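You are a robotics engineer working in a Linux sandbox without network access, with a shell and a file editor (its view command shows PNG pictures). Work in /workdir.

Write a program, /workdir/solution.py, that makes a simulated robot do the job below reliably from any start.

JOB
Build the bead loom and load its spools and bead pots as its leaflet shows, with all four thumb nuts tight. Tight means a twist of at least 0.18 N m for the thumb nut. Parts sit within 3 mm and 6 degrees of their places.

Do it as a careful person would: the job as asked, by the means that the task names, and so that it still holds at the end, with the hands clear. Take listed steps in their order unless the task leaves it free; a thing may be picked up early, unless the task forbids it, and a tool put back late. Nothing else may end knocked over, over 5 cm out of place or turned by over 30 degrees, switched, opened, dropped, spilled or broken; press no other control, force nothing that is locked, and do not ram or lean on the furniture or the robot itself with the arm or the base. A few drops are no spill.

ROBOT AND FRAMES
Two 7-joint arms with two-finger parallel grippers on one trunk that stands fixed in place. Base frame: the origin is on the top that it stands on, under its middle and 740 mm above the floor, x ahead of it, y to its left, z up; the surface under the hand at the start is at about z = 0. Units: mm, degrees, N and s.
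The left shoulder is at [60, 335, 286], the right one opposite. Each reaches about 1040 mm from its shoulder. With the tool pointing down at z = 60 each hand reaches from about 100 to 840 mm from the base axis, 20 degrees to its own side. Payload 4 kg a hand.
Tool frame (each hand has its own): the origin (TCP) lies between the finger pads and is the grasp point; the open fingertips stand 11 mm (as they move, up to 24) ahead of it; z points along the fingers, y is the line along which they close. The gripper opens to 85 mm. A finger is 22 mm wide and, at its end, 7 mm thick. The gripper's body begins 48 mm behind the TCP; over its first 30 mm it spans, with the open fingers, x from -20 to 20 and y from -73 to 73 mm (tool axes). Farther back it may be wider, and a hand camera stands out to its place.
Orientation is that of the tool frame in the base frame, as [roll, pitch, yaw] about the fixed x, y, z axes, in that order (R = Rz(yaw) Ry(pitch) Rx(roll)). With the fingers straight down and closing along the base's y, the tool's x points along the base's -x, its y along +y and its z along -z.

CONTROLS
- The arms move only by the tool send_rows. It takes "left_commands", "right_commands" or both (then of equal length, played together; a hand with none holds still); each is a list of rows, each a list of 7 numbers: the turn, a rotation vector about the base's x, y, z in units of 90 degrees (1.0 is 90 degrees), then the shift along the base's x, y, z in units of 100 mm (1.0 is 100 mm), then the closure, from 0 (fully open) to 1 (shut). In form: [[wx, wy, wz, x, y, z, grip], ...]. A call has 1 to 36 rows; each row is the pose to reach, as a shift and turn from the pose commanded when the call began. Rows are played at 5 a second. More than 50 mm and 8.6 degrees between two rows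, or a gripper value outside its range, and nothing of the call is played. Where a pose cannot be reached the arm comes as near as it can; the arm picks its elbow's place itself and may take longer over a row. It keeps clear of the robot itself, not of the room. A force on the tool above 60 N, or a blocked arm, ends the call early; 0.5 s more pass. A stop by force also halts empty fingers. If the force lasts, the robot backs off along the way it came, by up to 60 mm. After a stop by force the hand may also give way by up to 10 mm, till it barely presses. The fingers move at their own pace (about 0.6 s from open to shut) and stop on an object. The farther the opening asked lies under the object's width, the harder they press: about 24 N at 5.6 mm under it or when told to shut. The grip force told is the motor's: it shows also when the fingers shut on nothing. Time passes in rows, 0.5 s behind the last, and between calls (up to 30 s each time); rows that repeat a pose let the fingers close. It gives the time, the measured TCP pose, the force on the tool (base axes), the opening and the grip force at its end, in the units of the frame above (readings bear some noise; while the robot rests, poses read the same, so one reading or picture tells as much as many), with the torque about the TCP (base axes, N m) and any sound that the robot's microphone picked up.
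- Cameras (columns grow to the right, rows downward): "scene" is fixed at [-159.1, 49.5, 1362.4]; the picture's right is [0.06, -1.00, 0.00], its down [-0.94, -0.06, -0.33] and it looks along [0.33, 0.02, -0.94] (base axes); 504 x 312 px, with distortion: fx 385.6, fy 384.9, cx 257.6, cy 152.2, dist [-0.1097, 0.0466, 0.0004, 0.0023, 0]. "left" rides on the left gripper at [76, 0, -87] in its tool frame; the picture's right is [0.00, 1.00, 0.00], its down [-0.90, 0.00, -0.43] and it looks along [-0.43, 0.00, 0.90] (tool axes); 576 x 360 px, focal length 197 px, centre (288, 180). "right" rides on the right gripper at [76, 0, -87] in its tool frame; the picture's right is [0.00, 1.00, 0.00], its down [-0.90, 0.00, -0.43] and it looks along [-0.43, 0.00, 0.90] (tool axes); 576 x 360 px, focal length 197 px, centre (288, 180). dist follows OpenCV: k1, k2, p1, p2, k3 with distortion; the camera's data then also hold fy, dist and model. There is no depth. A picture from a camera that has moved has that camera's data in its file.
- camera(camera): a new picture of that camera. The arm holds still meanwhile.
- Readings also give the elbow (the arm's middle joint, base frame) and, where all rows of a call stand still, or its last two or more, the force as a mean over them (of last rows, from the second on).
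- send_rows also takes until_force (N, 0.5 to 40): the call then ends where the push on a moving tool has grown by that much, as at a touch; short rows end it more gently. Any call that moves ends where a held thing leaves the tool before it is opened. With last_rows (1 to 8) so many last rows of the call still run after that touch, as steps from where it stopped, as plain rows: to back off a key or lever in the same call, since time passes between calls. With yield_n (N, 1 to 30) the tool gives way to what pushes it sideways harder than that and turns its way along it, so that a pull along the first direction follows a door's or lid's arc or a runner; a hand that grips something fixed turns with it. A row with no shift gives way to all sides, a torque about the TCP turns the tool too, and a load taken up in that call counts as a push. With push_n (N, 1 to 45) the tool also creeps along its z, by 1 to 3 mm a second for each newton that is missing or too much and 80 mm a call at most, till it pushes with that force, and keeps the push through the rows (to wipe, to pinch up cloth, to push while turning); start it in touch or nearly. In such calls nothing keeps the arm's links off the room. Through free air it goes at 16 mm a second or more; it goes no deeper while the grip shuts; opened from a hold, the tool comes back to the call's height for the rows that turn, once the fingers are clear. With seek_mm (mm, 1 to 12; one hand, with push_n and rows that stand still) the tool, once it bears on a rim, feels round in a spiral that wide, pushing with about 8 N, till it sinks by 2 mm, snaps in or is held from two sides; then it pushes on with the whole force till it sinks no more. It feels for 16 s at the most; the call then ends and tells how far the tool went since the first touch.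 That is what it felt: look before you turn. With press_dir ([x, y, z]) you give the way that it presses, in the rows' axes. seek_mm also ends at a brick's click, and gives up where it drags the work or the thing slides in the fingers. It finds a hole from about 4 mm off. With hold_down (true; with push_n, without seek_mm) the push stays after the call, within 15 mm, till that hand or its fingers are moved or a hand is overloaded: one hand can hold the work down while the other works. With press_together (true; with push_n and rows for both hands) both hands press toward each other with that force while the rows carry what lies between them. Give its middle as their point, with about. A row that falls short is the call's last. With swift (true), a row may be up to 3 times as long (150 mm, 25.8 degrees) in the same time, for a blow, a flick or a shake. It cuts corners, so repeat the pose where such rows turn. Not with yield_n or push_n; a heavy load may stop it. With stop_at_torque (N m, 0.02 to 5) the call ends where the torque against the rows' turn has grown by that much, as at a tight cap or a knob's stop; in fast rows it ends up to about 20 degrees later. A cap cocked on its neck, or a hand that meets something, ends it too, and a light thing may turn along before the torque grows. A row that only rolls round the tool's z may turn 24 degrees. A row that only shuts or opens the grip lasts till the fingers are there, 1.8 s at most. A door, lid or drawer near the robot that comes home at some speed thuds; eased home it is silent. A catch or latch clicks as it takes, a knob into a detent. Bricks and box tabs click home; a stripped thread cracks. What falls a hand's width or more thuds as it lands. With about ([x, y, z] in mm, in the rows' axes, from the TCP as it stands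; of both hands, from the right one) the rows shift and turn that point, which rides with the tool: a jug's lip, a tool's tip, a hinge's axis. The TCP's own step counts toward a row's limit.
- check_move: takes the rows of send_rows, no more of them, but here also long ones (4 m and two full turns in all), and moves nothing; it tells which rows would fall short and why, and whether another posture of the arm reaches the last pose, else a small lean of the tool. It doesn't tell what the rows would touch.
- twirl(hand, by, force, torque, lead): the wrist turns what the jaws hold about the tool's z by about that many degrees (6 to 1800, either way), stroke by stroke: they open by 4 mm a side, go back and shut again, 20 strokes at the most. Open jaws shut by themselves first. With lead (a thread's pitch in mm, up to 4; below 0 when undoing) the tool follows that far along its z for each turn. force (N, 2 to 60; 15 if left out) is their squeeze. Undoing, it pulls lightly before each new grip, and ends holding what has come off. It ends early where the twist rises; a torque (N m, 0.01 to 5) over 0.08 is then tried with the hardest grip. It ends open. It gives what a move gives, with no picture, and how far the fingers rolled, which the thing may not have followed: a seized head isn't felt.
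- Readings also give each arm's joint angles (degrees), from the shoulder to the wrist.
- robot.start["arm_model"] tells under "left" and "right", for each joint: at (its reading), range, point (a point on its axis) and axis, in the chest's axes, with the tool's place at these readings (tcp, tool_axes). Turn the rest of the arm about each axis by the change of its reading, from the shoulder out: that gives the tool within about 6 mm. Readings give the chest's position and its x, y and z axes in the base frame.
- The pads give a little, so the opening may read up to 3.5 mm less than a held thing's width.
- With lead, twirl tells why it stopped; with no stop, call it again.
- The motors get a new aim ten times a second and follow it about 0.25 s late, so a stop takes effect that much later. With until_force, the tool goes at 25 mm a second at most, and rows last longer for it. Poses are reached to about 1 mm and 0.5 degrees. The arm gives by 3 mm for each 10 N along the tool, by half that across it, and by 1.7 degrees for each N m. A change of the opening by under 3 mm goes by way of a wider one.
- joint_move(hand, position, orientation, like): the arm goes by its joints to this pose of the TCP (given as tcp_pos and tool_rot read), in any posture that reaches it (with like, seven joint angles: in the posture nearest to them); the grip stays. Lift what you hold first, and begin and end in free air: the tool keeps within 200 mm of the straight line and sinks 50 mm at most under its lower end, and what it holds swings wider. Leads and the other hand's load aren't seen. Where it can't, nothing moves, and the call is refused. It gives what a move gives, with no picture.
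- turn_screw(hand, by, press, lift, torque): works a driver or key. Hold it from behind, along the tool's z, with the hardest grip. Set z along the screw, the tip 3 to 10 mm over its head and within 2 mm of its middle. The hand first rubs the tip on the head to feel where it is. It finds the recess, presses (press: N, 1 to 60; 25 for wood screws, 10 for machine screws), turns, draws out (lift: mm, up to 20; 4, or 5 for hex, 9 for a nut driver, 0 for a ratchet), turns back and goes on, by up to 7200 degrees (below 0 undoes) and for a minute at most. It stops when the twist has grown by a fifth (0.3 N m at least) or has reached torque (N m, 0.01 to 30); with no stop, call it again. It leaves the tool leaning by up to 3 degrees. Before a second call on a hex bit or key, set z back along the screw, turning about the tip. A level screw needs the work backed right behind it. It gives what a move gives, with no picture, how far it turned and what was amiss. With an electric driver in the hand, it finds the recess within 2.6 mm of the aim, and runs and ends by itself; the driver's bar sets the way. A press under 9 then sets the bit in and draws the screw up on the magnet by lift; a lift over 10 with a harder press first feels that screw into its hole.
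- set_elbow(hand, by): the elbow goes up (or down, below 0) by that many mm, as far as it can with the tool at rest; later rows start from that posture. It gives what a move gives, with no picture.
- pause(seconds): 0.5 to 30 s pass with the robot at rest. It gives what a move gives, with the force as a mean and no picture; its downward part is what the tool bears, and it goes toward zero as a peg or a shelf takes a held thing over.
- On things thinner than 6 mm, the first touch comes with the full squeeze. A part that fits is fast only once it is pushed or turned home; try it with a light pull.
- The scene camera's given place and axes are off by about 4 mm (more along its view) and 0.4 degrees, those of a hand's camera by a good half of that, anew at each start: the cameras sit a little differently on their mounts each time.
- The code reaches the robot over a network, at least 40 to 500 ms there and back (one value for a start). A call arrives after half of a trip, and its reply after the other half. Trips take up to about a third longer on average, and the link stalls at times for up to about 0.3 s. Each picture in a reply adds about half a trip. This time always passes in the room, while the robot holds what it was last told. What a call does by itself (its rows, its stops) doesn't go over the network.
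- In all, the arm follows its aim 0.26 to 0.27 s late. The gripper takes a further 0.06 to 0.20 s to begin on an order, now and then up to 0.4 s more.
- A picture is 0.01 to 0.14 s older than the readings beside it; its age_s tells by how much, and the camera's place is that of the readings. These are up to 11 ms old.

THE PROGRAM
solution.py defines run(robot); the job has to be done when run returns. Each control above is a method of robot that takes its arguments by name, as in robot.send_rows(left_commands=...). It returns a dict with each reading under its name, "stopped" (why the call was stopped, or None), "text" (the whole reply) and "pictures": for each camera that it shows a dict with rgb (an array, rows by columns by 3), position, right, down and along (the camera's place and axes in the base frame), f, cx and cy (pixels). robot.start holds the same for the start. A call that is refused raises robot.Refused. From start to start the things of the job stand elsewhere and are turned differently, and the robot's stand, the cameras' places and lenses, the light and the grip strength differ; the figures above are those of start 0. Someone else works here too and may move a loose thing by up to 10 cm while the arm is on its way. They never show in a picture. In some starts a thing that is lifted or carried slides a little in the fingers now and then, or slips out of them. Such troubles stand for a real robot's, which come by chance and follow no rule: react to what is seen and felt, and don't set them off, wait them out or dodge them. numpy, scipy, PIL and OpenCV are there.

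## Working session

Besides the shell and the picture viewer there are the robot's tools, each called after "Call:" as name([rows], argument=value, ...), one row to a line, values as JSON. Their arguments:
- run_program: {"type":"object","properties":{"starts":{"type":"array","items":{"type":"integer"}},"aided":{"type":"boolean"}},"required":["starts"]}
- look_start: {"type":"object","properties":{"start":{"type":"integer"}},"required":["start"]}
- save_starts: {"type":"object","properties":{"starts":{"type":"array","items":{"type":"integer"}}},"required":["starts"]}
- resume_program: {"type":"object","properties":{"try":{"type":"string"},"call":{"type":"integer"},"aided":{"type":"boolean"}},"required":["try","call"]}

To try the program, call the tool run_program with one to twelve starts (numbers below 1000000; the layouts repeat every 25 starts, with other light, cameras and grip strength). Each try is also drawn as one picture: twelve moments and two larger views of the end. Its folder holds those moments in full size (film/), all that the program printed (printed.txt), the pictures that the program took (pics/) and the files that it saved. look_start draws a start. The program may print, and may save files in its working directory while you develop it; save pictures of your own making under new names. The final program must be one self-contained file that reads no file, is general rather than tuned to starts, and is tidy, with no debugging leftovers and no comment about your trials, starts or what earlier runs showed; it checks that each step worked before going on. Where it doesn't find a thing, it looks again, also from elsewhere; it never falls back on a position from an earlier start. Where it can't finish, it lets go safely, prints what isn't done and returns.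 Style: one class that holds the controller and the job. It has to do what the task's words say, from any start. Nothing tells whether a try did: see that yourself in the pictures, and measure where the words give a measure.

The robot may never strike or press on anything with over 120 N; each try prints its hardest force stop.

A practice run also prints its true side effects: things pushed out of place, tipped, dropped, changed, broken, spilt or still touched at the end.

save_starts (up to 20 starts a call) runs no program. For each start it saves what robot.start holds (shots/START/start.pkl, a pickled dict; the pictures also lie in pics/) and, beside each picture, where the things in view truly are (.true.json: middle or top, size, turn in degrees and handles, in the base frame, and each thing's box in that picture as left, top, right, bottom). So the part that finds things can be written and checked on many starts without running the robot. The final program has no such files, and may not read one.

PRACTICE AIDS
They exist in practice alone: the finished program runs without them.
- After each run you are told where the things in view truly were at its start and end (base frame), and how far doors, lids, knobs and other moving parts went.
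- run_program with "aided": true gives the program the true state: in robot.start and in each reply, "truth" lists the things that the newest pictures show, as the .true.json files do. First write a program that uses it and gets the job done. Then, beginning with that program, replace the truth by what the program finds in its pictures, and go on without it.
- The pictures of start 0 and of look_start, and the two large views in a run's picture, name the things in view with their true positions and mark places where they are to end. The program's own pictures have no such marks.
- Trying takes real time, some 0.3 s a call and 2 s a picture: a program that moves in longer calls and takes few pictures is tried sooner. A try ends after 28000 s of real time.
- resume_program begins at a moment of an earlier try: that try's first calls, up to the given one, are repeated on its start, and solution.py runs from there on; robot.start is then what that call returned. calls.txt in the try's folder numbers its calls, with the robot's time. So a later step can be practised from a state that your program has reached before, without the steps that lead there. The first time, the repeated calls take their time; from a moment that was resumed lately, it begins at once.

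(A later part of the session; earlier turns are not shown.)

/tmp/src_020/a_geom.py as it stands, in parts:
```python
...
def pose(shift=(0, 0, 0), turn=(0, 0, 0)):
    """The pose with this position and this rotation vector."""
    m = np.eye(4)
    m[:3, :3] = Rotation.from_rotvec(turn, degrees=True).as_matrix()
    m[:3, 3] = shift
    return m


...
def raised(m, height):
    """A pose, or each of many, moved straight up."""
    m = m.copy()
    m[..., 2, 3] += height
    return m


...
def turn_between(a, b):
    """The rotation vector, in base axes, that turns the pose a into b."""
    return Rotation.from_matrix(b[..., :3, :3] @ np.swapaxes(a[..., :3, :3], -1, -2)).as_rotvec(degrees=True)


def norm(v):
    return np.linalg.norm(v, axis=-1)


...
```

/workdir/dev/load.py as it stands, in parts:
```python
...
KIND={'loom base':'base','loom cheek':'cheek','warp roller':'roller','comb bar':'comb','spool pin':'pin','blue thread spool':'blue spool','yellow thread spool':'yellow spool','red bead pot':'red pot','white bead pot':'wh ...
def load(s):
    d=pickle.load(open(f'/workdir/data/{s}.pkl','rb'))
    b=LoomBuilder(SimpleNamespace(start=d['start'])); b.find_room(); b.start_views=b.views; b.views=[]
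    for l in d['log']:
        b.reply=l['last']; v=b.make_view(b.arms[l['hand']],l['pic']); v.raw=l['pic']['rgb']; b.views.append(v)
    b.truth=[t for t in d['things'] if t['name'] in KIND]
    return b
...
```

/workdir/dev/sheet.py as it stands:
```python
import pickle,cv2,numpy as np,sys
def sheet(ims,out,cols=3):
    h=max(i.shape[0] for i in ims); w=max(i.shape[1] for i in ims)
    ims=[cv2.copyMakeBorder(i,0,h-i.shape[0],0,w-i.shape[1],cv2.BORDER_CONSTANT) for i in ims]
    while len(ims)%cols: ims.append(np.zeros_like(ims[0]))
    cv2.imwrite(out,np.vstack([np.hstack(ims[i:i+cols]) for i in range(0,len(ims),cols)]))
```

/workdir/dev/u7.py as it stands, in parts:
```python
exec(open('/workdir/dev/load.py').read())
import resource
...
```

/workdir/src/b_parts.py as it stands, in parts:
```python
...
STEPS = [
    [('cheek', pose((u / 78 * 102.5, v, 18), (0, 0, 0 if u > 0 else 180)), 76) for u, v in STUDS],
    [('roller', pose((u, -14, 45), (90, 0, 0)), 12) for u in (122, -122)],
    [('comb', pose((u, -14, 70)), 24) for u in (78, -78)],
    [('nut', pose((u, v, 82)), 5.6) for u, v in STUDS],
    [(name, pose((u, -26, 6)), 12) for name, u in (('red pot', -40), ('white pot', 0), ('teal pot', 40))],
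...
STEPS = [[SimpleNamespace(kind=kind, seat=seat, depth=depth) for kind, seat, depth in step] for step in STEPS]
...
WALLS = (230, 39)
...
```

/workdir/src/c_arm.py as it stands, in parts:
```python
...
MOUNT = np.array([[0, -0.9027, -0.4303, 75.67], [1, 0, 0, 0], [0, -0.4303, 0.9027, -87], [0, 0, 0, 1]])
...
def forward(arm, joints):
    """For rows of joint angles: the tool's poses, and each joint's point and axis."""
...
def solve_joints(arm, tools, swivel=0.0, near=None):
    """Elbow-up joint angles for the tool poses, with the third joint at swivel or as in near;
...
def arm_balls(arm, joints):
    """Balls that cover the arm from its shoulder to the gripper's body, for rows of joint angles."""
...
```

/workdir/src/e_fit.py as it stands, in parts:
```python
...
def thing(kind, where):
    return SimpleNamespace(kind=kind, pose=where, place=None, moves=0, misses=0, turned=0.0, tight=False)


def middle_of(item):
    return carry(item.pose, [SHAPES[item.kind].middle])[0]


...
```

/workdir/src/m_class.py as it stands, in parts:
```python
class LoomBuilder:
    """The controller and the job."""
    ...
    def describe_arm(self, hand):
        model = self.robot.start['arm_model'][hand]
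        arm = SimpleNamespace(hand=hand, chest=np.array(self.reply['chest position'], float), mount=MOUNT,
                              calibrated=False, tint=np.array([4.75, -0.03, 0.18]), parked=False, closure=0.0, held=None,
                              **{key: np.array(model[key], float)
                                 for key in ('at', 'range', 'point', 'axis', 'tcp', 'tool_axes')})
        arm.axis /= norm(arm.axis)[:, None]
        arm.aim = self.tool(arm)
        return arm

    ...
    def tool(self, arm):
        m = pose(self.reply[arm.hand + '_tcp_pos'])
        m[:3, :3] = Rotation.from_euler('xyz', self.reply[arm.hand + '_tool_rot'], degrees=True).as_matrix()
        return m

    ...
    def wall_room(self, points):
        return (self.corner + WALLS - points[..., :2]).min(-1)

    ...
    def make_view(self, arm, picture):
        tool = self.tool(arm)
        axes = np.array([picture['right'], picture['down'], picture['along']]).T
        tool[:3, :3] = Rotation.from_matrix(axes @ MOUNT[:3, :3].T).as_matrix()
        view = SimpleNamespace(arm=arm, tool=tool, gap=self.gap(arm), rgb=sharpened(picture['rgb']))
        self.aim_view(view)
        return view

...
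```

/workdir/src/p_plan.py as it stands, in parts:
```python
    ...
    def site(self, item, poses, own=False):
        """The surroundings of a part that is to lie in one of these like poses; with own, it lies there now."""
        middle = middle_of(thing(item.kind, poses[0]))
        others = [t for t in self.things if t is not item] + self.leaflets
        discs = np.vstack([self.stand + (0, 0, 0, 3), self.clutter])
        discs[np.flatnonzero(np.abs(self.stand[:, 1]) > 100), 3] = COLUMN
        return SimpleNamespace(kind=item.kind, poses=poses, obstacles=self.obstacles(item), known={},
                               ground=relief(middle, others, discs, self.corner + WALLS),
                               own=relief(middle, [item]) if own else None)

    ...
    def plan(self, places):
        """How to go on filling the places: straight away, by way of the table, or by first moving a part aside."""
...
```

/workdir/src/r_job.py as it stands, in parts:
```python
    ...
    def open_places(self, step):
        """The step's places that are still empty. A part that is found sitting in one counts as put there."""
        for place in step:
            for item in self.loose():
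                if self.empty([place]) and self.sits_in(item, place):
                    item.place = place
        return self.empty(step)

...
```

View /workdir/start0/pics/000_scene.png

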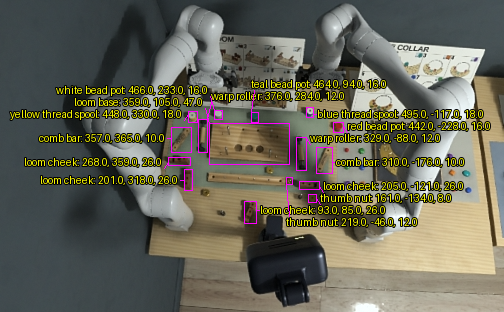

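```bash
cd /workdir; cat > dev/rl.py <<'EOF'
exec(open('/workdir/dev/load.py').read())
PLACES=[p for s in STEPS for p in s]
def pickles(path):
    f=open(path,'rb'); o=[]
    while f.peek(): o.append(pickle.load(f))
    return o
def run_log(name):
    log=pickles(f'/workdir/runs/{name}/views.pkl')
    st=dict(log[0]['last'],arm_model=log[0]['arm_model'])
    b=LoomBuilder(SimpleNamespace(start=st)); b.log=log; b.states=pickles(f'/workdir/runs/{name}/states.pkl')
    return b
def at_state(b,clock):
    s=min(b.states,key=lambda s:abs(s['clock']-clock))
    b.corner,b.leaflets,b.clutter,b.reply=s['corner'],s['leaflets'],s['clutter'],s['reply']
    b.things=[SimpleNamespace(**{**vars(thing(t['kind'],t['pose'])),**t,'place':None if t['place'] is None else PLACES[t['place']]}) for t in s['things']]; b.base=b.things[0]
    for h,a in b.arms.items(): vars(a).update(s['arms'][h])
    b.failures=[]
    return s
def view_of(b,n):
    l=b.log[n]; a=b.arms[l['hand']]; a.mount=l['mount']; a.tint=l['tint']; a.calibrated=not np.allclose(a.mount,MOUNT); b.corner=l['corner']; b.reply=l['last']
    p=dict(l['pic']); p['rgb']=cv2.imdecode(p['rgb'],1); v=b.make_view(a,p); v.raw=p['rgb']; v.n=n; v.why=l['why']; v.truth=l['truth']; v.things=[]; v.held=None
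    for t in l['things']:
        i=thing(t['kind'],t['pose']); i.grip=t['grip']; i.seated=t['seated']; v.things.append(i)
        if t['held']: v.held=i; i.pose=v.tool@i.grip
    return v
def truth_of(v,item):
    c=[t for t in v.truth or [] if KIND.get(t['name'])==item.kind]
    return min(c,key=lambda t:norm(np.array(t['centre'])-middle_of(item))) if c else None
def label(im,s):
    cv2.putText(im,s,(3,12),0,0.42,(0,255,255),1); return im
EOF
cat > dev/w1.py <<'EOF'
exec(open('/workdir/dev/rl.py').read())
b=run_log('022_start0'); at_state(b,436)
p=b.plan(b.open_places(STEPS[1])); arm=p.take.arm
print(arm.hand,p.take.joints, p.take.top[:3,3], p.take.tool[:3,3], b.corner+WALLS)
for n in range(41,44): l=b.log[n]; print(n,l['why'],l['last']['left_joint angles'],l['last']['left_tcp_pos'],l['last']['left_elbow'])
low=solve_joints(arm,p.take.tool[None],near=p.take.joints)[0]
print(low)
for q in (p.take.joints,low[0],np.array(b.log[42]['last']['left_joint angles'])):
    L=arm_balls(arm,q)[0]; print((b.wall_room(L)-L[:,3]).round(0), forward(arm,q)[1][0][[1,3,5]])
EOF
python3 dev/w1.py; grep -n "" runs/022_start0/calls.txt | sed -n '1,5p'; grep -h "blocked" runs/022_start*/trace.txt | cut -c1-200
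```

```text
left [ -7.52  14.23   0.   123.62 -21.21  45.45  20.21] [375.64 289.67 161.76] [375.64 289.67  31.76] [740. 449.]
41 let_go [0.6, -25.1, -0.2, 60.2, 1.0, 59.8, 29.7] [370.7, 328.7, 897.1] [-118.5, 339.2, 663.3]
42 pick_up [-9.6, 23.1, -2.5, 128.6, -27.1, 32.4, 27.9] [375.2, 289.3, 97.6] [225.1, 362.3, 673.4]
43 look_over [2.1, 33.2, 0.3, 92.1, -0.8, 79.6, -1.5] [416.1, 313.6, 175.3] [289.8, 326.4, 638.3]
[[ -7.51  33.95   0.   131.45 -44.27  21.67  47.14]]
[58. 57. 55. 54. 52. 51. 49. 48. 46. 49. 46. 43. 40. 37. 34. 31. 44. 50. 57. 64. 70. 77. 84.] [[ 59.22 335.16 285.8 ]
 [161.73 348.71 693.71]
 [371.78 369.88 460.66]]
[56. 53. 50. 46. 43. 39. 36. 33. 29. 35. 34. 33. 33. 32. 32. 31. 44. 50. 57. 64. 70. 77. 84.] [[ 59.22 335.16 285.8 ]
 [292.19 365.9  634.88]
 [371.7  369.82 330.67]]
[57. 54. 51. 48. 45. 42. 38. 35. 32. 37. 36. 35. 34. 33. 32. 31. 43. 50. 57. 63. 70. 77. 84.] [[ 59.02 335.13 285.8 ]
 [221.54 362.63 672.98]
 [370.93 370.42 396.4 ]]
1:1 4.1 s joint_move
2:2 7.5 s joint_move
3:3 8.0 s camera
4:4 10.4 s joint_move
5:5 10.9 s camera
459   slide pick_up the arm was blocked (upper arm miss [0.5, -12.0, 28.8] F [-0.2, -0.4, 0.2] gap 37.0
506   slide pick_up the arm was blocked (upper arm miss [3.0, -12.3, 23.5] F [-0.5, -0.8, -0.1] gap 37.3
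551   slide pick_up the arm was blocked (upper arm miss [1.8, -11.8, 24.3] F [-1.0, -0.6, 0.1] gap 36.9
602   slide pick_up the arm was blocked (upper arm miss [1.7, -12.2, 25.1] F [0.5, -0.5, -0.9] gap 37.7
1080   roll left 225.0 153.0 stopped in row 11 (left hand): the arm was blocked (upper arm on something outside); the c [386.6, 282.3, 115.8] [-36.0, 37.0, -66.0, 123.0, 48.0, 50.0, 56.0] F [-0.9, -2.
1393   roll left 225.0 132.0 stopped in row 11 (left hand): the arm was blocked (upper arm on something outside); the c [308.9, 284.8, 116.0] [-43.0, 32.0, -73.0, 136.0, 48.0, 45.0, 30.0] F [-1.3, 0.2
511   slide pick_up the arm was blocked (upper arm miss [2.7, -11.5, 52.9] F [0.9, 0.3, 0.1] gap 37.1
552   slide pick_up the arm was blocked (upper arm miss [0.2, -0.6, -9.2] F [-0.5, 1.3, -0.1] gap 19.8
556   slide rise the arm was blocked; the comma miss [-1.7, -13.6, -93.4] F [0.0, 0.4, -0.5] gap 37.0
1083   roll left 225.0 127.0 stopped in row 10 (left hand): the arm was blocked (upper arm on something outside); the c [378.4, 182.2, 116.6] [-13.0, 33.0, -54.0, 119.0, 39.0, 46.0, 31.0] F [0.2, -1.3
1877   slide pick_up the arm was blocked (upper arm miss [4.5, -0.7, 10.0] F [0.1, 1.1, -0.4] gap 43.2
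1061   roll left 225.0 141.0 stopped in row 11 (left hand): the arm was blocked (upper arm on something outside); the c [390.0, 232.4, 114.6] [-24.0, 35.0, -57.0, 120.0, 42.0, 47.0, 37.0] F [1.2, 0.4,
1108   roll left 225.0 158.0 stopped in row 11 (left hand): the arm was blocked (upper arm on something outside); the c [335.9, 439.4, 114.5] [-74.0, 48.0, -83.0, 128.0, 58.0, 61.0, 62.0] F [0.5, -0.2
1028   roll left 225.0 114.0 stopped in row 10 (left hand): the arm was blocked (upper arm on something outside); the c [237.3, 184.5, 114.7] [-16.0, 29.0, -74.0, 140.0, 46.0, 41.0, 13.0] F [-1.7, 2.5
1279   roll left 225.0 117.0 stopped in row 9 (left hand): the arm was blocked (upper arm on something outside); the co [321.6, 188.0, 117.9] [-15.0, 29.0, -59.0, 129.0, 40.0, 42.0, 14.0] F [-0.5, -1.
```

```bash
cd /workdir; cat > dev/w2.py <<'EOF'
exec(open('/workdir/dev/rl.py').read())
import re
for d in sorted(glob.glob('/workdir/runs/022_*')):
    L=[l for l in open(d+'/trace.txt') if 'blocked' in l and 'roll' in l]
    if not L: continue
    b=run_log(d.split('/')[-1]); at_state(b,1000)
    for l in L:
        q=np.array(eval(re.findall(r'\[[^\]]*\]',l)[1])); arm=b.arms['left']
        B=arm_balls(arm,q)[0]; print(d[-9:],q,b.corner+WALLS,forward(arm,q)[1][0][3],(b.wall_room(B)-B[:,3]).round(0)[:14])
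print(b.arms['left'].range, b.arms['left'].point, b.arms['left'].axis, b.arms['left'].at)
EOF
python3 dev/w2.py; cat runs/022_start14/trace.txt | cut -c1-200 | grep -n -B3 -A3 blocked | head -60
```

```text
22_start1 [-36.  37. -66. 123.  48.  50.  56.] [740. 549.] [255.76 483.42 625.38] [144. 128. 111.  94.  78.  61.  45.  28.  12.  48.  78. 108. 138. 168.]
22_start1 [-43.  32. -73. 136.  48.  45.  30.] [740. 549.] [212.6  485.68 645.9 ] [144. 127. 110.  94.  77.  60.  43.  26.   9.  44.  73. 102. 131. 160.]
2_start14 [-13.  33. -54. 119.  39.  46.  31.] [740. 449.] [277.24 388.36 641.74] [ 54.  48.  42.  36.  30.  24.  18.  13.   7.  43.  73. 102. 132. 162.]
22_start3 [-24.  35. -57. 120.  42.  47.  37.] [740. 499.] [273.2  433.84 633.48] [ 99.  88.  77.  66.  55.  44.  33.  22.  11.  46.  75. 103. 132. 161.]
22_start7 [-74.  48. -83. 128.  58.  61.  62.] [690. 699.] [134.42 629.68 572.1 ] [280. 247. 214. 181. 148. 115.  82.  48.  15.  49.  76. 103. 131. 158.]
22_start8 [-16.  29. -74. 140.  46.  41.  13.] [688. 449.] [248.2  394.37 656.65] [ 53.  47.  40.  34.  27.  20.  14.   7.   1.  36.  66.  96. 126. 156.]
22_start8 [-15.  29. -59. 129.  40.  42.  14.] [688. 449.] [250.26 389.75 656.33] [ 54.  48.  42.  36.  30.  23.  17.  11.   5.  40.  69.  98. 127. 156.]
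[[-175.  175.]
 [-126.  126.]
 [-175.  175.]
 [   2.  145.]
 [-175.  175.]
 [-117.  117.]
 [-175.  175.]] [[  60.   330.  -128.3]
 [  59.3  335.3    0. ]
 [  85.5  345.   208.7]
 [ 110.5  342.2  417.6]
 [ 296.2  273.4  352.3]
 [ 391.5  241.4  319. ]
 [ 391.4  241.2  151.5]] [[ 0.    0.   -1.  ]
 [-0.12  0.99  0.  ]
 [ 0.13  0.02  0.99]
 [ 0.3   0.95 -0.05]
 [ 0.9  -0.3  -0.31]
 [ 0.32  0.95  0.  ]
 [ 0.    0.   -1.  ]] [ -7.01   7.4  -24.65 101.65   3.25  71.65 161.5 ]
14-450 PLAN comb[476.0, -196.0, 9.0]t0 right c0=g0+0+0 t0/0 gap37 seat[78.0, -14.0] 1s w635
15-489   seen seat_part 48 0.73=0.80x0.83 n86 [-0.4, -0.4] -0.1
16-489 PLAN comb[349.0, 376.0, 9.0]t0 left c2=g0+1+1 t0/0 gap37 seat[-78.0, -14.0] 0s w671
17:511   slide pick_up the arm was blocked (upper arm miss [2.7, -11.5, 52.9] F [0.9, 0.3, 0.1] gap 37.1
18-528   SEARCH [352.0, 358.0] 37 views 50-53 gone [] new [] moved []
19-528   PICK FAILED
20-528 PLAN comb[349.0, 376.0, 9.0]t0 left c3=g2+0+0 t0/0 gap37 seat[-78.0, -14.0] 1s w698
21:552   slide pick_up the arm was blocked (upper arm miss [0.2, -0.6, -9.2] F [-0.5, 1.3, -0.1] gap 19.8
22:556   slide rise the arm was blocked; the comma miss [-1.7, -13.6, -93.4] F [0.0, 0.4, -0.5] gap 37.0
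23-573   SEARCH [352.0, 358.0] 37 views 55-58 gone [] new [] moved []
24-573   PICK FAILED
25-573 PLAN comb[349.0, 375.0, 9.0]t0 right c3=g1+1+1 t15/15 gap37 seat[-78.0, -14.0] 3s w727
--
44-1011 PLAN nut[163.0, -150.0, 8.0]t0 left c1=g0+1+1 t0/0 gap43 seat[-78.0, 26.0] 0s w1326
45-1045   base True [-1.3, 0.4] -1.33
46-1059   seen seat_part 76 0.65=0.69x0.88 n68 [-0.1, 0.0] 0.0
47:1083   roll left 225.0 127.0 stopped in row 10 (left hand): the arm was blocked (upper arm on something outside); the c [378.4, 182.2, 116.6] [-13.0, 33.0, -54.0, 119.0, 39.0, 46.0, 31.0] F [0.2, -1.3
48-1088   twirl 205 205.0 2  to [377.8, 182.0, 116.3] [16.0, 23.0, -12.0, 120.0, 8.0, 37.0, 100.0] from q7 -43.0
49-1103   twirl 205 205.0 2  to [377.4, 182.9, 115.7] [21.0, 22.0, -5.0, 121.0, 4.0, 37.0, 105.0] from q7 -34.0
50-1118   twirl 205 205.0 2  to [377.1, 182.3, 115.5] [22.0, 22.0, -4.0, 121.0, 3.0, 36.0, 105.0] from q7 -34.0
--
88-1813 PLAN blue spool[270.0, -96.0, 18.0]t0 right c0=g0+0+0 t0/0 gap44 seat[-28.0, 50.0] 1s w2185
89-1858   seen seat_part 116 0.59=0.73x0.65 n102 [-0.5, -0.1] 0.0
90-1858 PLAN yellow spool[446.0, 371.0, 18.0]t0 left c1=g0+1+1 t0/0 gap44 seat[28.0, 50.0] 0s w2230
91:1877   slide pick_up the arm was blocked (upper arm miss [4.5, -0.7, 10.0] F [0.1, 1.1, -0.4] gap 43.2
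92-1894   SEARCH [446.0, 361.0] 36 views 118-121 gone [] new [] moved []
93-1894   PICK FAILED
94-1894 PLAN yellow spool[445.0, 371.0, 18.0]t0 left c0=g0+0+0 t0/0 gap44 seat[28.0, 50.0] 0s w2254
```

```bash
cd /workdir; cat > dev/w3.py <<'EOF'
exec(open('/workdir/dev/rl.py').read())
def follow(arm,q,tool,n=12,w=np.ones(7)):
    q=np.array(q,float); t0=forward(arm,q)[0][0]; turn=turn_between(t0,tool); out=[]
    for f in np.linspace(0,1,n+1)[1:]:
        T=pose((1-f)*t0[:3,3]+f*tool[:3,3],f*turn); T[:3,:3]=T[:3,:3]@t0[:3,:3]
        for _ in range(2):
            now,points,axes=forward(arm,q)
            miss=np.r_[T[:3,3]-now[0,:3,3],300*np.radians(turn_between(now[0],T))]
            J=np.concatenate([np.cross(axes[0],now[0,:3,3]-points[0]),300*axes[0]],1).T
            q+=np.degrees(w*(np.linalg.pinv(J*w)@miss))
        out.append(q.copy())
    return np.array(out)
if __name__=='__main__':
  for name in ('022_start0','022_start14'):
    b=run_log(name)
    for a,c in zip(b.log,b.log[1:]):
        if a['why']=='seat_part' and c['why']=='insert':
            h=a['hand']; arm=b.arms[h]; qa,qc=(np.array(l['last'][h+'_joint angles']) for l in (a,c))
            p=follow(arm,qa,forward(arm,qc)[0][0])[-1]
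            print(h[0],qa.round(0),(qc-qa).round(1),(p-qc).round(1))
  b=run_log('022_start0'); at_state(b,436); arm=b.arms['left']
  q=np.array([ -7.52,14.23,0,123.62,-21.21,45.45,20.21]); T=forward(arm,q)[0][0]
  P=follow(arm,q,raised(T,-130),13); print(np.c_[P,forward(arm,P)[1][:,3]].round(1))
EOF
python3 dev/w3.py
```

```text
r [57. 46. -1. 58.  1. 76. 32.] [ 0.1  0.8 -0.1  1.   0.1 -1.7 -0.1] [ 0.  -0.   0.1  0.  -0.1 -0.   0. ]
r [64. 41. -0. 70.  0. 70. 26.] [-0.1  0.8  0.   1.1  0.1 -1.9 -0.3] [ 0.1 -0.   0.1  0.  -0.1 -0.   0.1]
r [47. 30. -1. 88.  0. 62. 42.] [ 0.   0.7 -0.1  1.4  0.1 -2.1 -0.1] [ 0.1 -0.   0.1  0.  -0.1 -0.   0. ]
r [  55.   23.    2.  105.   -1.   52. -142.] [ 0.1  1.2  0.   1.1 -0.1 -2.4  0.1] [-0.1  0.  -0.1 -0.   0.  -0.  -0. ]
r [ 47.  25.  -0. 104.   0.  51. -47.] [  0.    6.2   0.    4.4   0.  -10.5   0. ] [ 0. -0.  0.  0. -0.  0.  0.]
r [ 62.  51.   2.  54.  -1.  75. -61.] [ 0.   3.4 -0.1  5.2 -0.1 -8.5  0.1] [-0.  0. -0. -0.  0. -0. -0.]
r [ 51.  29.  -0.  98.   0.  53. -52.] [-0.2  1.1 -0.1  1.2 -0.2 -2.2  0.1] [ 0. -0.  0.  0. -0. -0.  0.]
l [ 27.  14.  -0. 122.   0.  44. -27.] [ 0.1  1.6 -0.1  1.6  0.1 -3.1 -0.2] [ 0.1 -0.   0.1  0.  -0.  -0.   0. ]
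l [ 43.  27.   0. 100.   0.  53. -58.] [ 0.1  1.2  0.   0.8 -0.1 -1.9 -0.1] [-0.  0. -0. -0.  0.  0. -0.]
l [ 50.  21.  -1. 110.   0.  49.  39.] [ 0.   1.4 -0.2  1.4  0.2 -2.6  0.3] [ 0.1 -0.   0.1  0.  -0.  -0.   0. ]
r [ 56.  46.   0.  67. -15.  72. -67.] [-0.1  1.  -0.1  0.7  0.  -1.7  0.5] [ 0.  -0.   0.1  0.  -0.   0.   0. ]
r [80. 44.  1. 87. 56. 56. 63.] [ 0.2  1.4  0.3  0.1  0.4 -0.6 -1.7] [ 0.1 -0.   0.1  0.  -0.1 -0.1  0. ]
r [57. 34. -2. 84.  1. 62. 29.] [ -0.2   7.2  -0.4   5.9   0.9 -13.   -0.3] [ 0.3 -0.   0.5  0.  -0.5 -0.   0.4]
r [54. 30. -3. 91.  2. 58. 31.] [  0.8   7.5   1.3   6.2  -0.3 -13.7   0.2] [-0.6  0.  -0.9 -0.   0.8  0.  -0.7]
r [  61.   38.    2.   77.   -2.   65. -150.] [  0.3   6.3   0.4   6.3  -0.7 -12.5   0.6] [-0.3  0.  -0.6 -0.   0.5 -0.  -0.4]
r [  53.   42.    1.   67.   -1.   71. -159.] [  0.4   5.6   0.6   6.8  -0.7 -12.3   0.4] [-0.4  0.  -0.7 -0.   0.6 -0.  -0.4]
r [  53.   42.   -0.   67.    0.   71. -160.] [  0.4   5.6   0.8   6.8  -0.6 -12.3   0.4] [-0.4  0.  -0.8 -0.   0.7 -0.  -0.5]
r [  50.   36.    1.   78.   -1.   66. -141.] [  0.2   6.2   0.5   6.4  -0.6 -12.6   0.6] [-0.3  0.  -0.6 -0.   0.5 -0.  -0.4]
r [  53.   43.    1.   69.   -1.   68. -144.] [ 0.1  2.5  0.2  2.9 -0.3 -5.3  0. ] [-0.1  0.  -0.2 -0.   0.2 -0.  -0.1]
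l [ 35.  25.  -1. 101.   0.  53. -64.] [ 0.1  3.4  0.1  3.3  0.  -6.7  0. ] [-0.1  0.  -0.1 -0.   0.   0.  -0. ]
l [ 42.  23.  -1. 100.   0.  57.  48.] [-0.1  1.1 -0.1  1.2  0.1 -2.3  0.1] [ 0.1 -0.   0.1  0.  -0.  -0.   0. ]
r [  56.   22.    1.  106.   -0.   51. -147.] [ 0.   1.4  0.   1.3  0.  -2.6  0.2] [-0.  0. -0. -0.  0. -0. -0.]
r [65. 40.  0. 70. -0. 70. 23.] [ 0.   0.9 -0.1  1.2  0.1 -2.  -0.1] [ 0.1 -0.   0.1  0.  -0.1  0.   0.1]
r [  48.   33.    1.   97.  -38.   32. -111.] [-0.7  1.3 -1.2  0.9 -1.1 -2.   1.8] [-0.  0. -0. -0.  0. -0. -0.]
r [ 49.  24.  -1. 105.   0.  50. -52.] [  0.    6.5   0.    4.1   0.2 -10.6   0.2] [ 0. -0.  0.  0. -0. -0.  0.]
r [ 64.  50.   0.  56.  -0.  74. -65.] [ 0.   3.4  0.   5.1 -0.1 -8.5  0.1] [-0.   0.  -0.1 -0.   0.1 -0.  -0. ]
r [ 52.  28.  -1.  99.   0.  53. -55.] [ 0.1  1.2  0.1  0.9  0.1 -2.1 -0.2] [ 0. -0.  0.  0. -0. -0.  0.]
r [ 72.  40.   2.  78.  16.  58. -81.] [ 0.   1.   0.1  1.2  0.1 -2.1 -0.5] [-0.  0. -0. -0.  0.  0. -0.]
r [  50.   31.    1.   93.   -1.   56. -140.] [ 0.1  1.1  0.1  1.1 -0.1 -2.2  0.1] [-0.1  0.  -0.1 -0.   0.1 -0.  -0.1]
r [ 57.  26.  -0. 103.   0.  52. -44.] [ 0.   1.3  0.   1.1  0.1 -2.3  0. ] [ 0. -0.  0.  0. -0. -0.  0.]
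l [ 25.  17.   1. 117.  -0.  46.  68.] [-0.4  1.5 -0.5  1.4  0.1 -3.1  1.3] [ 0.1 -0.   0.1  0.  -0.1  0.   0.1]
l [ -1.  49.  -4.  97. -23.  90. 162.] [-1.3  1.6 -1.7  0.4  0.5 -2.5 -0.4] [ 1.2 -0.1  1.8  0.1 -0.8  0.5  1.1]
r [61. 38. -1. 76.  1. 65. 26.] [  0.6   6.4   0.9   6.   -0.7 -12.5  -0.1] [-0.4  0.  -0.7 -0.   0.6  0.  -0.5]
r [58. 34. -2. 84.  1. 62. 27.] [ -0.2   6.9  -0.5   6.3   0.8 -13.2  -0.3] [ 0.3 -0.   0.5  0.  -0.5 -0.   0.4]
r [56. 30. -2. 92.  1. 58. 30.] [ -0.3   7.7  -0.3   6.2   0.7 -13.8  -0.5] [ 0.3 -0.   0.5  0.  -0.5 -0.   0.4]
r [53. 42. -1. 68.  1. 70. 18.] [  0.2   5.4  -0.2   7.    0.7 -12.7  -0.7] [ 0.2 -0.   0.4  0.  -0.4 -0.   0.3]
r [ 45.  45.  -2.  63.  -7.  84. -32.] [  0.4   5.5   0.9   6.6  -0.9 -11.8   2. ] [-0.5  0.  -1.  -0.   0.7 -0.1 -0.5]
r [ 54.  42.   1.  70.  -1.  68. -86.] [-0.8  2.4 -1.6  3.3  1.2 -5.7 -0.8] [ 0.8 -0.   1.5  0.  -1.2  0.   0.9]
l [ 35.  24.  -2. 104.   1.  53.  55.] [-0.1  3.8 -0.2  3.1  0.3 -6.9 -0.4] [ 0.2 -0.   0.3  0.  -0.2 -0.   0.2]
[[ -7.7  15.5  -0.2 124.5 -21.9  43.4  21.2 170.4 350.2 691.4]
 [ -7.9  16.8  -0.5 125.3 -22.7  41.4  22.3 179.4 351.9 688.7]
 [ -8.2  18.1  -0.8 126.1 -23.5  39.4  23.4 188.6 353.8 685.8]
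 [ -8.5  19.5  -1.2 126.9 -24.4  37.4  24.6 198.1 356.  682.4]
 [ -8.9  21.   -1.7 127.6 -25.3  35.4  25.8 207.9 358.4 678.7]
 [ -9.3  22.5  -2.3 128.2 -26.3  33.3  27.1 217.8 361.2 674.7]
 [ -9.8  24.1  -2.9 128.8 -27.3  31.2  28.3 227.8 364.3 670.2]
 [-10.4  25.7  -3.7 129.3 -28.3  29.2  29.6 238.  367.9 665.2]
 [-11.   27.3  -4.5 129.8 -29.3  27.1  30.9 248.2 371.9 659.8]
 [-11.7  29.1  -5.5 130.3 -30.3  25.   32.2 258.5 376.4 653.9]
 [-12.4  30.8  -6.5 130.6 -31.3  22.8  33.5 268.7 381.4 647.5]
 [-13.2  32.6  -7.6 130.9 -32.2  20.7  34.7 278.9 386.9 640.6]
 [-14.1  34.5  -8.8 131.2 -33.   18.5  35.8 289.  393.  633.1]]
```

```bash
cd /workdir; grep -h "TRAVEL FAILED\|DROPPED\|CANNOT\|left the" runs/022_start*/trace.txt runs/020*/trace.txt | cut -c1-230; echo; cat runs/022_start4/trace.txt | cut -c1-200 | head -40
```

```text
459   DROPPED roller at [337.0, 387.0, 161.0] had gap 20.0 in pick_up
460   TRAVEL FAILED left [-11.0, 10.0, 1.0, 128.0, -0.0, 43.0, 5.0] [-21.0, 8.0, 0.0, 125.0, 0.0, 46.0, 21.0] stopped (left hand): the held thing left the tool; the commanded pose is now the way True
1010   TRAVEL FAILED right [25.0, -5.0, -1.0, 95.0, -0.0, 55.0, -9.0] [71.0, 66.0, 0.0, 30.0, -30.0, 87.0, -84.0]  way True
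1010   TRAVEL FAILED right [25.0, -5.0, -1.0, 95.0, -0.0, 55.0, -9.0] [71.0, 66.0, 0.0, 30.0, -30.0, 87.0, -84.0]  way True
1564   slide insert the held thing left the tool;  miss [0.1, -0.8, 30.3] F [-1.1, -0.2, 0.0] gap 0.0
1564   DROPPED pin at [406.0, 534.0, 126.0] had gap 6.0 in insert
58   TRAVEL FAILED left [-2.0, -25.0, -0.0, 60.0, -2.0, 60.0, -149.0] [93.0, 1.0, 0.0, 136.0, -35.0, 47.0, -68.0]  way False
279   TRAVEL FAILED right [72.0, 56.0, 3.0, 39.0, -7.0, 71.0, -162.0] [62.0, 68.0, 0.0, 16.0, 7.0, 109.0, 29.0]  way True
279   TRAVEL FAILED right [72.0, 56.0, 3.0, 39.0, -7.0, 71.0, -162.0] [62.0, 68.0, 0.0, 16.0, 7.0, 109.0, 29.0]  way True
279   TRAVEL FAILED right [72.0, 56.0, 3.0, 39.0, -7.0, 71.0, -162.0] [62.0, 68.0, 0.0, 16.0, 7.0, 109.0, 29.0]  way True
279   TRAVEL FAILED right [72.0, 56.0, 3.0, 39.0, -7.0, 71.0, -162.0] [62.0, 68.0, 0.0, 16.0, 7.0, 109.0, 29.0]  way True
284   TRAVEL FAILED right [39.0, 23.0, -1.0, 101.0, -18.0, 54.0, -90.0] [27.0, 7.0, 0.0, 130.0, -19.0, 50.0, -59.0] stopped (right hand): the held thing left the tool; the commanded pose is now th way True
284   DROPPED cheek at [350.0, 12.0, 198.0] had gap 16.1 in set_down
380   DROPPED cheek at [373.0, 135.0, 176.0] had gap 16.2 in pick_up
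381   TRAVEL FAILED right [56.0, 40.0, 0.0, 73.0, -0.0, 67.0, 54.0] [52.0, 43.0, 0.0, 68.0, 0.0, 69.0, 38.0] stopped (right hand): the held thing left the tool; the commanded pose is now th way True
373   slide rise the held thing left the tool;  miss [-0.3, -0.7, -108.7] F [1.0, -1.7, -0.2] gap 0.0
375   DROPPED roller at [302.0, 595.0, 160.0] had gap 20.1 in pick_up
977   slide rise the held thing left the tool;  miss [-0.9, 0.3, -6.7] F [-0.2, -0.1, 0.8] gap 0.0
977   DROPPED nut at [130.0, 403.0, 162.0] had gap 24.3 in pick_up
1320   DROPPED teal pot at [426.0, 416.0, 184.0] had gap 28.3 in pick_up
1321   TRAVEL FAILED left [-20.0, 11.0, 1.0, 123.0, -16.0, 35.0, 48.0] [18.0, 25.0, 0.0, 107.0, 28.0, 59.0, 55.0] stopped (left hand): the held thing left the tool; the commanded pose is now the way True
1564   slide rise the held thing left the tool;  miss [0.0, -1.3, -0.4] F [-0.2, -0.4, 0.2] gap 0.1
1564   DROPPED teal pot at [245.0, 111.0, 163.0] had gap 27.8 in pick_up
1659   TRAVEL FAILED left [-22.0, 22.0, 0.0, 101.0, 3.0, 82.0, 5.0] [-7.0, 31.0, 0.0, 97.0, 4.0, 81.0, 6.0] stopped (left hand): the held thing left the tool; the commanded pose is now the way True
1659   DROPPED pin at [323.0, 455.0, 223.0] had gap 6.1 in seat_part
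544   slide rise the held thing left the tool;  miss [0.4, 1.6, 0.1] F [0.1, -0.2, 0.4] gap 0.1
544   DROPPED nut at [158.0, 99.0, 161.0] had gap 24.0 in pick_up
1711   TRAVEL FAILED left [-82.0, 38.0, -94.0, 134.0, 49.0, 61.0, 174.0] [-23.0, 5.0, 0.0, 133.0, -0.0, 42.0, 87.0] stopped (left hand): the arm was blocked (upper arm on something outside); the commanded pose is now the measured 
1569   slide rise False ): the held thing left the tool; th miss [-0.5, -1.9, -0.3] F [-0.4, -0.1, 0.2] gap 0.0

58   TRAVEL FAILED left [-2.0, -25.0, -0.0, 60.0, -2.0, 60.0, -149.0] [93.0, 1.0, 0.0, 136.0, -35.0, 47.0, -68.0]  way False
124 kit True [510. 410.] 24 {} ['left', 'right'] cpu 36 wall 216
124 PLAN cheek[296.0, -161.0, 26.0]t0 left c3=g1+0+2 t0/0 gap33 seat[-102.0, -54.0] 14s w286
192   seen seat_part 25 0.75=0.80x0.87 n107 [-0.0, -0.2] -0.2
192 PLAN cheek[122.0, 96.0, 26.0]t0 right c4=g1+1+2 t15/15 gap33 seat[102.0, 26.0] 4s w347
250   seen seat_part 29 0.60=0.65x0.85 n78 [-0.4, 0.2] 0.2
250 PLAN cheek[284.0, 378.0, 26.0]t0 right c4=g2+1+1 t15/15 gap33 seat[-102.0, 26.0] 2s w417
279   TRAVEL FAILED right [72.0, 56.0, 3.0, 39.0, -7.0, 71.0, -162.0] [62.0, 68.0, 0.0, 16.0, 7.0, 109.0, 29.0]  way True
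279   TRAVEL FAILED right [72.0, 56.0, 3.0, 39.0, -7.0, 71.0, -162.0] [62.0, 68.0, 0.0, 16.0, 7.0, 109.0, 29.0]  way True
279   TRAVEL FAILED right [72.0, 56.0, 3.0, 39.0, -7.0, 71.0, -162.0] [62.0, 68.0, 0.0, 16.0, 7.0, 109.0, 29.0]  way True
279   TRAVEL FAILED right [72.0, 56.0, 3.0, 39.0, -7.0, 71.0, -162.0] [62.0, 68.0, 0.0, 16.0, 7.0, 109.0, 29.0]  way True
284   TRAVEL FAILED right [39.0, 23.0, -1.0, 101.0, -18.0, 54.0, -90.0] [27.0, 7.0, 0.0, 130.0, -19.0, 50.0, -59.0] stopped (right hand): the held thing left the tool; the commanded pose is now th way
284   DROPPED cheek at [350.0, 12.0, 198.0] had gap 16.1 in set_down
303   SEARCH [345.0, 12.0] 58 views 31-36 gone [] new [] moved ['red pot[472.0, 35.0, 15.0]t0>red pot[473.0, 36.0, 16.0]t0']
335   SEARCH [410.0, 20.0] 29 views 37-43 gone [] new [] moved []
351   SEARCH [370.0, 141.0] 29 views 44-48 gone [] new ['cheek[369.0, 140.0, 44.0]t0 0.63'] moved []
351 PLAN cheek[369.0, 140.0, 44.0]t0 right c4=g3+0+1 t0/0 gap33 seat[102.0, -54.0] 4s w527
380   DROPPED cheek at [373.0, 135.0, 176.0] had gap 16.2 in pick_up
381   TRAVEL FAILED right [56.0, 40.0, 0.0, 73.0, -0.0, 67.0, 54.0] [52.0, 43.0, 0.0, 68.0, 0.0, 69.0, 38.0] stopped (right hand): the held thing left the tool; the commanded pose is now th way True
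404   SEARCH [375.0, 131.0] 58 views 50-54 gone [] new ['cheek[352.0, 143.0, 26.0]t89 0.63'] moved ['red pot[473.0, 36.0, 16.0]t0>red pot[472.0, 35.0, 16.0]t0']
404   PICK FAILED
404 PLAN cheek[83.0, 233.0, 26.0]t0 left c8=g2+3+3 t30/30 gap33 seat[-102.0, 26.0] 2s w573
444   TRUE SLIDE 56 [-0.5, -0.4, -6.9]
446   TRUE SLIDE 57 [-0.6, -0.1, -6.7]
454   slide insert the force on the tool changed  miss [0.3, -0.6, 9.9] F [-0.3, 1.9, 2.7] gap 16.0
455   slide insert the force on the tool changed  miss [-0.1, 0.0, 8.9] F [0.7, 3.1, 0.4] gap 16.0
460   seen seat_part 58 0.63=0.79x0.64 n118 [0.2, -0.8] -0.9
460 PLAN cheek[352.0, 143.0, 26.0]t89 left c26=g5+3+0 t1/0 gap82 STAGE 1s w629
491   slide set_down the force on the tool changed  miss [-0.9, -1.2, 1.8] F [-0.1, 0.0, 1.2] gap 71.1
501   SEARCH [241.0, -154.0] 30 views 61-63 gone [] new [] moved []
501 PLAN cheek[239.0, -152.0, 8.0]t89 left c31=g4+1+0 t1/0 gap85 STAGE 0s w667
527   slide set_down the force on the tool changed  miss [-0.1, 0.1, 1.7] F [0.1, -0.4, 1.2] gap 70.7
537   SEARCH [241.0, -153.0] 29 views 66-68 gone [] new [] moved []
537 PLAN cheek[240.0, -151.0, 8.0]t89 left c39=g4+1+0 t1/0 gap85 STAGE 0s w699
564   slide set_down the force on the tool changed  miss [-0.1, -1.0, 1.3] F [0.0, 0.0, 0.3] gap 70.5
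574   SEARCH [241.0, -154.0] 30 views 71-73 gone [] new [] moved []
574 PLAN cheek[239.0, -152.0, 8.0]t89 left c47=g4+1+0 t1/0 gap85 STAGE 1s w728
611   SEARCH [241.0, -153.0] 29 views 76-78 gone [] new [] moved []
611 PLAN cheek[239.0, -151.0, 9.0]t89 left c55=g4+1+0 t1/0 gap85 STAGE 1s w753
636   slide set_down the force on the tool changed  miss [-0.4, 0.8, 2.0] F [-0.4, 0.2, 1.1] gap 71.0
```

```bash
cd /workdir; grep -n "" runs/022_start7/trace.txt | cut -c1-210 | sed -n '/pot/,$p' | head -70
```

```text
63:1294 PLAN teal pot[433.0, 415.0, 15.0]t0 left c3=g1+1+1 t15/15 gap45 seat[40.0, -26.0] 4s w1779
64:1320   DROPPED teal pot at [426.0, 416.0, 184.0] had gap 28.3 in pick_up
65:1321   TRAVEL FAILED left [-20.0, 11.0, 1.0, 123.0, -16.0, 35.0, 48.0] [18.0, 25.0, 0.0, 107.0, 28.0, 59.0, 55.0] stopped (left hand): the held thing left the tool; the commanded pose is now the way True
66:1342   base True [0.0, 2.2] 0.17
67:1342   SEARCH [380.0, 418.0] 35 views 76-81 gone [] new [] moved []
68:1353   SEARCH [402.0, 353.0] 29 views 82-85 gone [] new ['teal pot[402.0, 354.0, 16.0]t90 0.61'] moved []
69:1353   PICK FAILED
70:1353 PLAN white pot[168.0, 162.0, 15.0]t0 left c2=g1+1+1 t15/15 gap45 seat[0.0, -26.0] 3s w1833
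71:1398   seen seat_part 89 0.74=0.82x0.82 n54 [0.5, -1.3] 0.0
72:1398 PLAN red pot[387.0, 25.0, 16.0]t0 right c4=g1+1+2 t15/15 gap45 seat[-40.0, -26.0] 2s w1876
73:1450   seen seat_part 93 0.71=0.80x0.78 n42 [-0.2, -0.1] 0.0
74:1450 PLAN teal pot[402.0, 354.0, 16.0]t90 left c22=g3+1+1 t0/2 gap59 STAGE 3s w1923
75:1489   slide set_down the force on the tool changed  miss [1.3, 0.3, 3.4] F [-0.2, 0.3, 0.7] gap 31.1
76:1502   SEARCH [252.0, 118.0] 28 views 96-98 gone [] new [] moved []
77:1502 PLAN teal pot[252.0, 119.0, 15.0]t92 left c27=g1+0+0 t2/2 gap45 STAGE 2s w1961
78:1531   slide set_down the force on the tool changed  miss [0.2, 0.3, 2.0] F [0.7, -0.2, 0.2] gap 27.7
79:1543   SEARCH [250.0, 120.0] 28 views 101-103 gone [] new [] moved ['teal pot[251.0, 120.0, 15.0]t88>teal pot[252.0, 120.0, 15.0]t90']
80:1543 PLAN teal pot[252.0, 120.0, 15.0]t90 left c35=g1+0+0 t0/2 gap45 STAGE 2s w1995
81:1564   slide rise the held thing left the tool;  miss [0.0, -1.3, -0.4] F [-0.2, -0.4, 0.2] gap 0.1
82:1564   DROPPED teal pot at [245.0, 111.0, 163.0] had gap 27.8 in pick_up
83:1575   SEARCH [246.0, 113.0] 62 views 105-108 gone [] new ['teal pot[208.0, 79.0, 15.0]t0 0.60'] moved ['pin[213.0, 225.0, 11.0]t78>pin[213.0, 227.0, 11.0]t79']
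84:1575   PICK FAILED
85:1575 PLAN teal pot[208.0, 79.0, 15.0]t0 right c3=g2+1+1 t0/0 gap45 seat[40.0, -26.0] 2s w2021
86:1594   seen pick_up 109 0.36=0.58x0.38 n75 [-0.1, 0.4] 0.0
87:1623   seen seat_part 112 0.47=0.68x0.48 n52 [-0.4, 0.3] -0.0
88:1623 PLAN pin[-11.0, 388.0, 31.0]t0 left c6=g0+3+3 t30/30 gap23 seat[-28.0, 50.0] 1s w2056
89:1659   TRAVEL FAILED left [-22.0, 22.0, 0.0, 101.0, 3.0, 82.0, 5.0] [-7.0, 31.0, 0.0, 97.0, 4.0, 81.0, 6.0] stopped (left hand): the held thing left the tool; the commanded pose is now the way True
90:1659   DROPPED pin at [323.0, 455.0, 223.0] had gap 6.1 in seat_part
91:1689   SEARCH [323.0, 456.0] 57 views 114-120 gone [] new [] moved []
92:1712   SEARCH [389.0, 367.0] 29 views 121-124 gone [] new [] moved []
93:1729   SEARCH [390.0, 489.0] 28 views 125-128 gone [] new [] moved []
94:1766   SEARCH [230.0, 473.0] 28 views 129-136 gone [] new ['pin[227.0, 471.0, 7.0]t99 0.49'] moved []
95:1766 PLAN pin[213.0, 227.0, 11.0]t79 right c26=g4+2+1 t11/7 gap33 STAGE 3s w2187
96:1823   SEARCH [229.0, 118.0] 30 views 139-141 gone [] new [] moved ['pin[230.0, 119.0, 6.0]t97>pin[232.0, 119.0, 6.0]t98']
97:1823 PLAN pin[232.0, 119.0, 6.0]t98 right c32=g3+1+0 t7/8 gap33 STAGE 2s w2235
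98:1871   SEARCH [229.0, 118.0] 30 views 144-146 gone [] new [] moved []
99:1871 PLAN pin[230.0, 120.0, 7.0]t98 right c39=g3+0+0 t7/8 gap33 STAGE 2s w2274
100:1899   slide set_down the force on the tool changed  miss [0.6, 0.3, 1.4] F [0.6, -0.8, 0.2] gap 15.5
101:1910   SEARCH [229.0, 120.0] 29 views 149-151 gone [] new [] moved []
102:1910 PLAN pin[231.0, 119.0, 6.0]t99 right c48=g3+1+0 t6/8 gap33 STAGE 2s w2307
103:1960   SEARCH [227.0, 123.0] 29 views 154-156 gone [] new [] moved []
104:1960 PLAN pin[230.0, 119.0, 6.0]t98 right c56=g3+1+0 t7/8 gap33 STAGE 2s w2342
105:1996   slide set_down the force on the tool changed  miss [-0.3, -0.2, 1.3] F [-0.2, -0.9, 0.2] gap 15.7
106:2008   SEARCH [229.0, 118.0] 30 views 159-161 gone [] new [] moved []
107:2008 PLAN pin[230.0, 119.0, 6.0]t99 right c63=g3+0+0 t6/8 gap33 STAGE 2s w2379
108:2049   SEARCH [229.0, 118.0] 30 views 164-166 gone [] new [] moved []
109:2049 PLAN pin[230.0, 118.0, 6.0]t99 right c71=g3+0+0 t6/8 gap33 STAGE 2s w2411
110:2089   SEARCH [227.0, 123.0] 29 views 169-171 gone [] new [] moved []
111:2089 PLAN pin[230.0, 120.0, 6.0]t98 right c80=g3+1+0 t8/7 gap33 STAGE 2s w2439
112:2126   slide set_down the force on the tool changed  miss [-0.3, 0.3, 0.8] F [0.7, -1.2, 1.0] gap 15.8
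113:2137   SEARCH [227.0, 123.0] 29 views 174-176 gone [] new [] moved []
114:2137 PLAN pin[228.0, 119.0, 7.0]t98 right c87=g3+0+0 t7/8 gap33 STAGE 2s w2470
115:2164   slide set_down the force on the tool changed  miss [-0.3, 0.8, 1.2] F [0.6, -0.1, 1.3] gap 15.6
116:2177   SEARCH [228.0, 122.0] 30 views 179-181 gone [] new [] moved []
117:2177 PLAN pin[231.0, 120.0, 6.0]t98 right c102=g3+7+0 t12/8 gap58 STAGE 2s w2499
118:2205   slide set_down the force on the tool changed  miss [0.8, 0.2, 2.2] F [0.1, -1.0, 0.6] gap 16.3
119:2218   SEARCH [229.0, 120.0] 29 views 184-186 gone ['pin[230.0, 119.0, 8.0]t97'] new ['pin[233.0, 113.0, 6.0]t98 0.64'] moved []
120:2218 PLAN pin[233.0, 113.0, 6.0]t98 right c24=g3+1+0 t7/8 gap33 STAGE 1s w2530
121:2269   SEARCH [228.0, 122.0] 30 views 189-191 gone [] new [] moved []
122:2269 PLAN pin[231.0, 120.0, 6.0]t96 right c32=g3+1+0 t6/7 gap33 STAGE 2s w2561
123:2317   SEARCH [229.0, 118.0] 30 views 194-196 gone [] new [] moved []
124:2317 PLAN pin[229.0, 119.0, 6.0]t98 right c40=g3+1+0 t7/8 gap33 STAGE 2s w2592
125:2364   base True [-0.3, 2.2] 0.09
126:2364   SEARCH [229.0, 118.0] 30 views 199-201 gone [] new [] moved []
127:2370 LEFT ['a pin is not in its place', 'a pin is not in its place', 'a blue spool is not in its place', 'a yellow spool is not in its place']
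```

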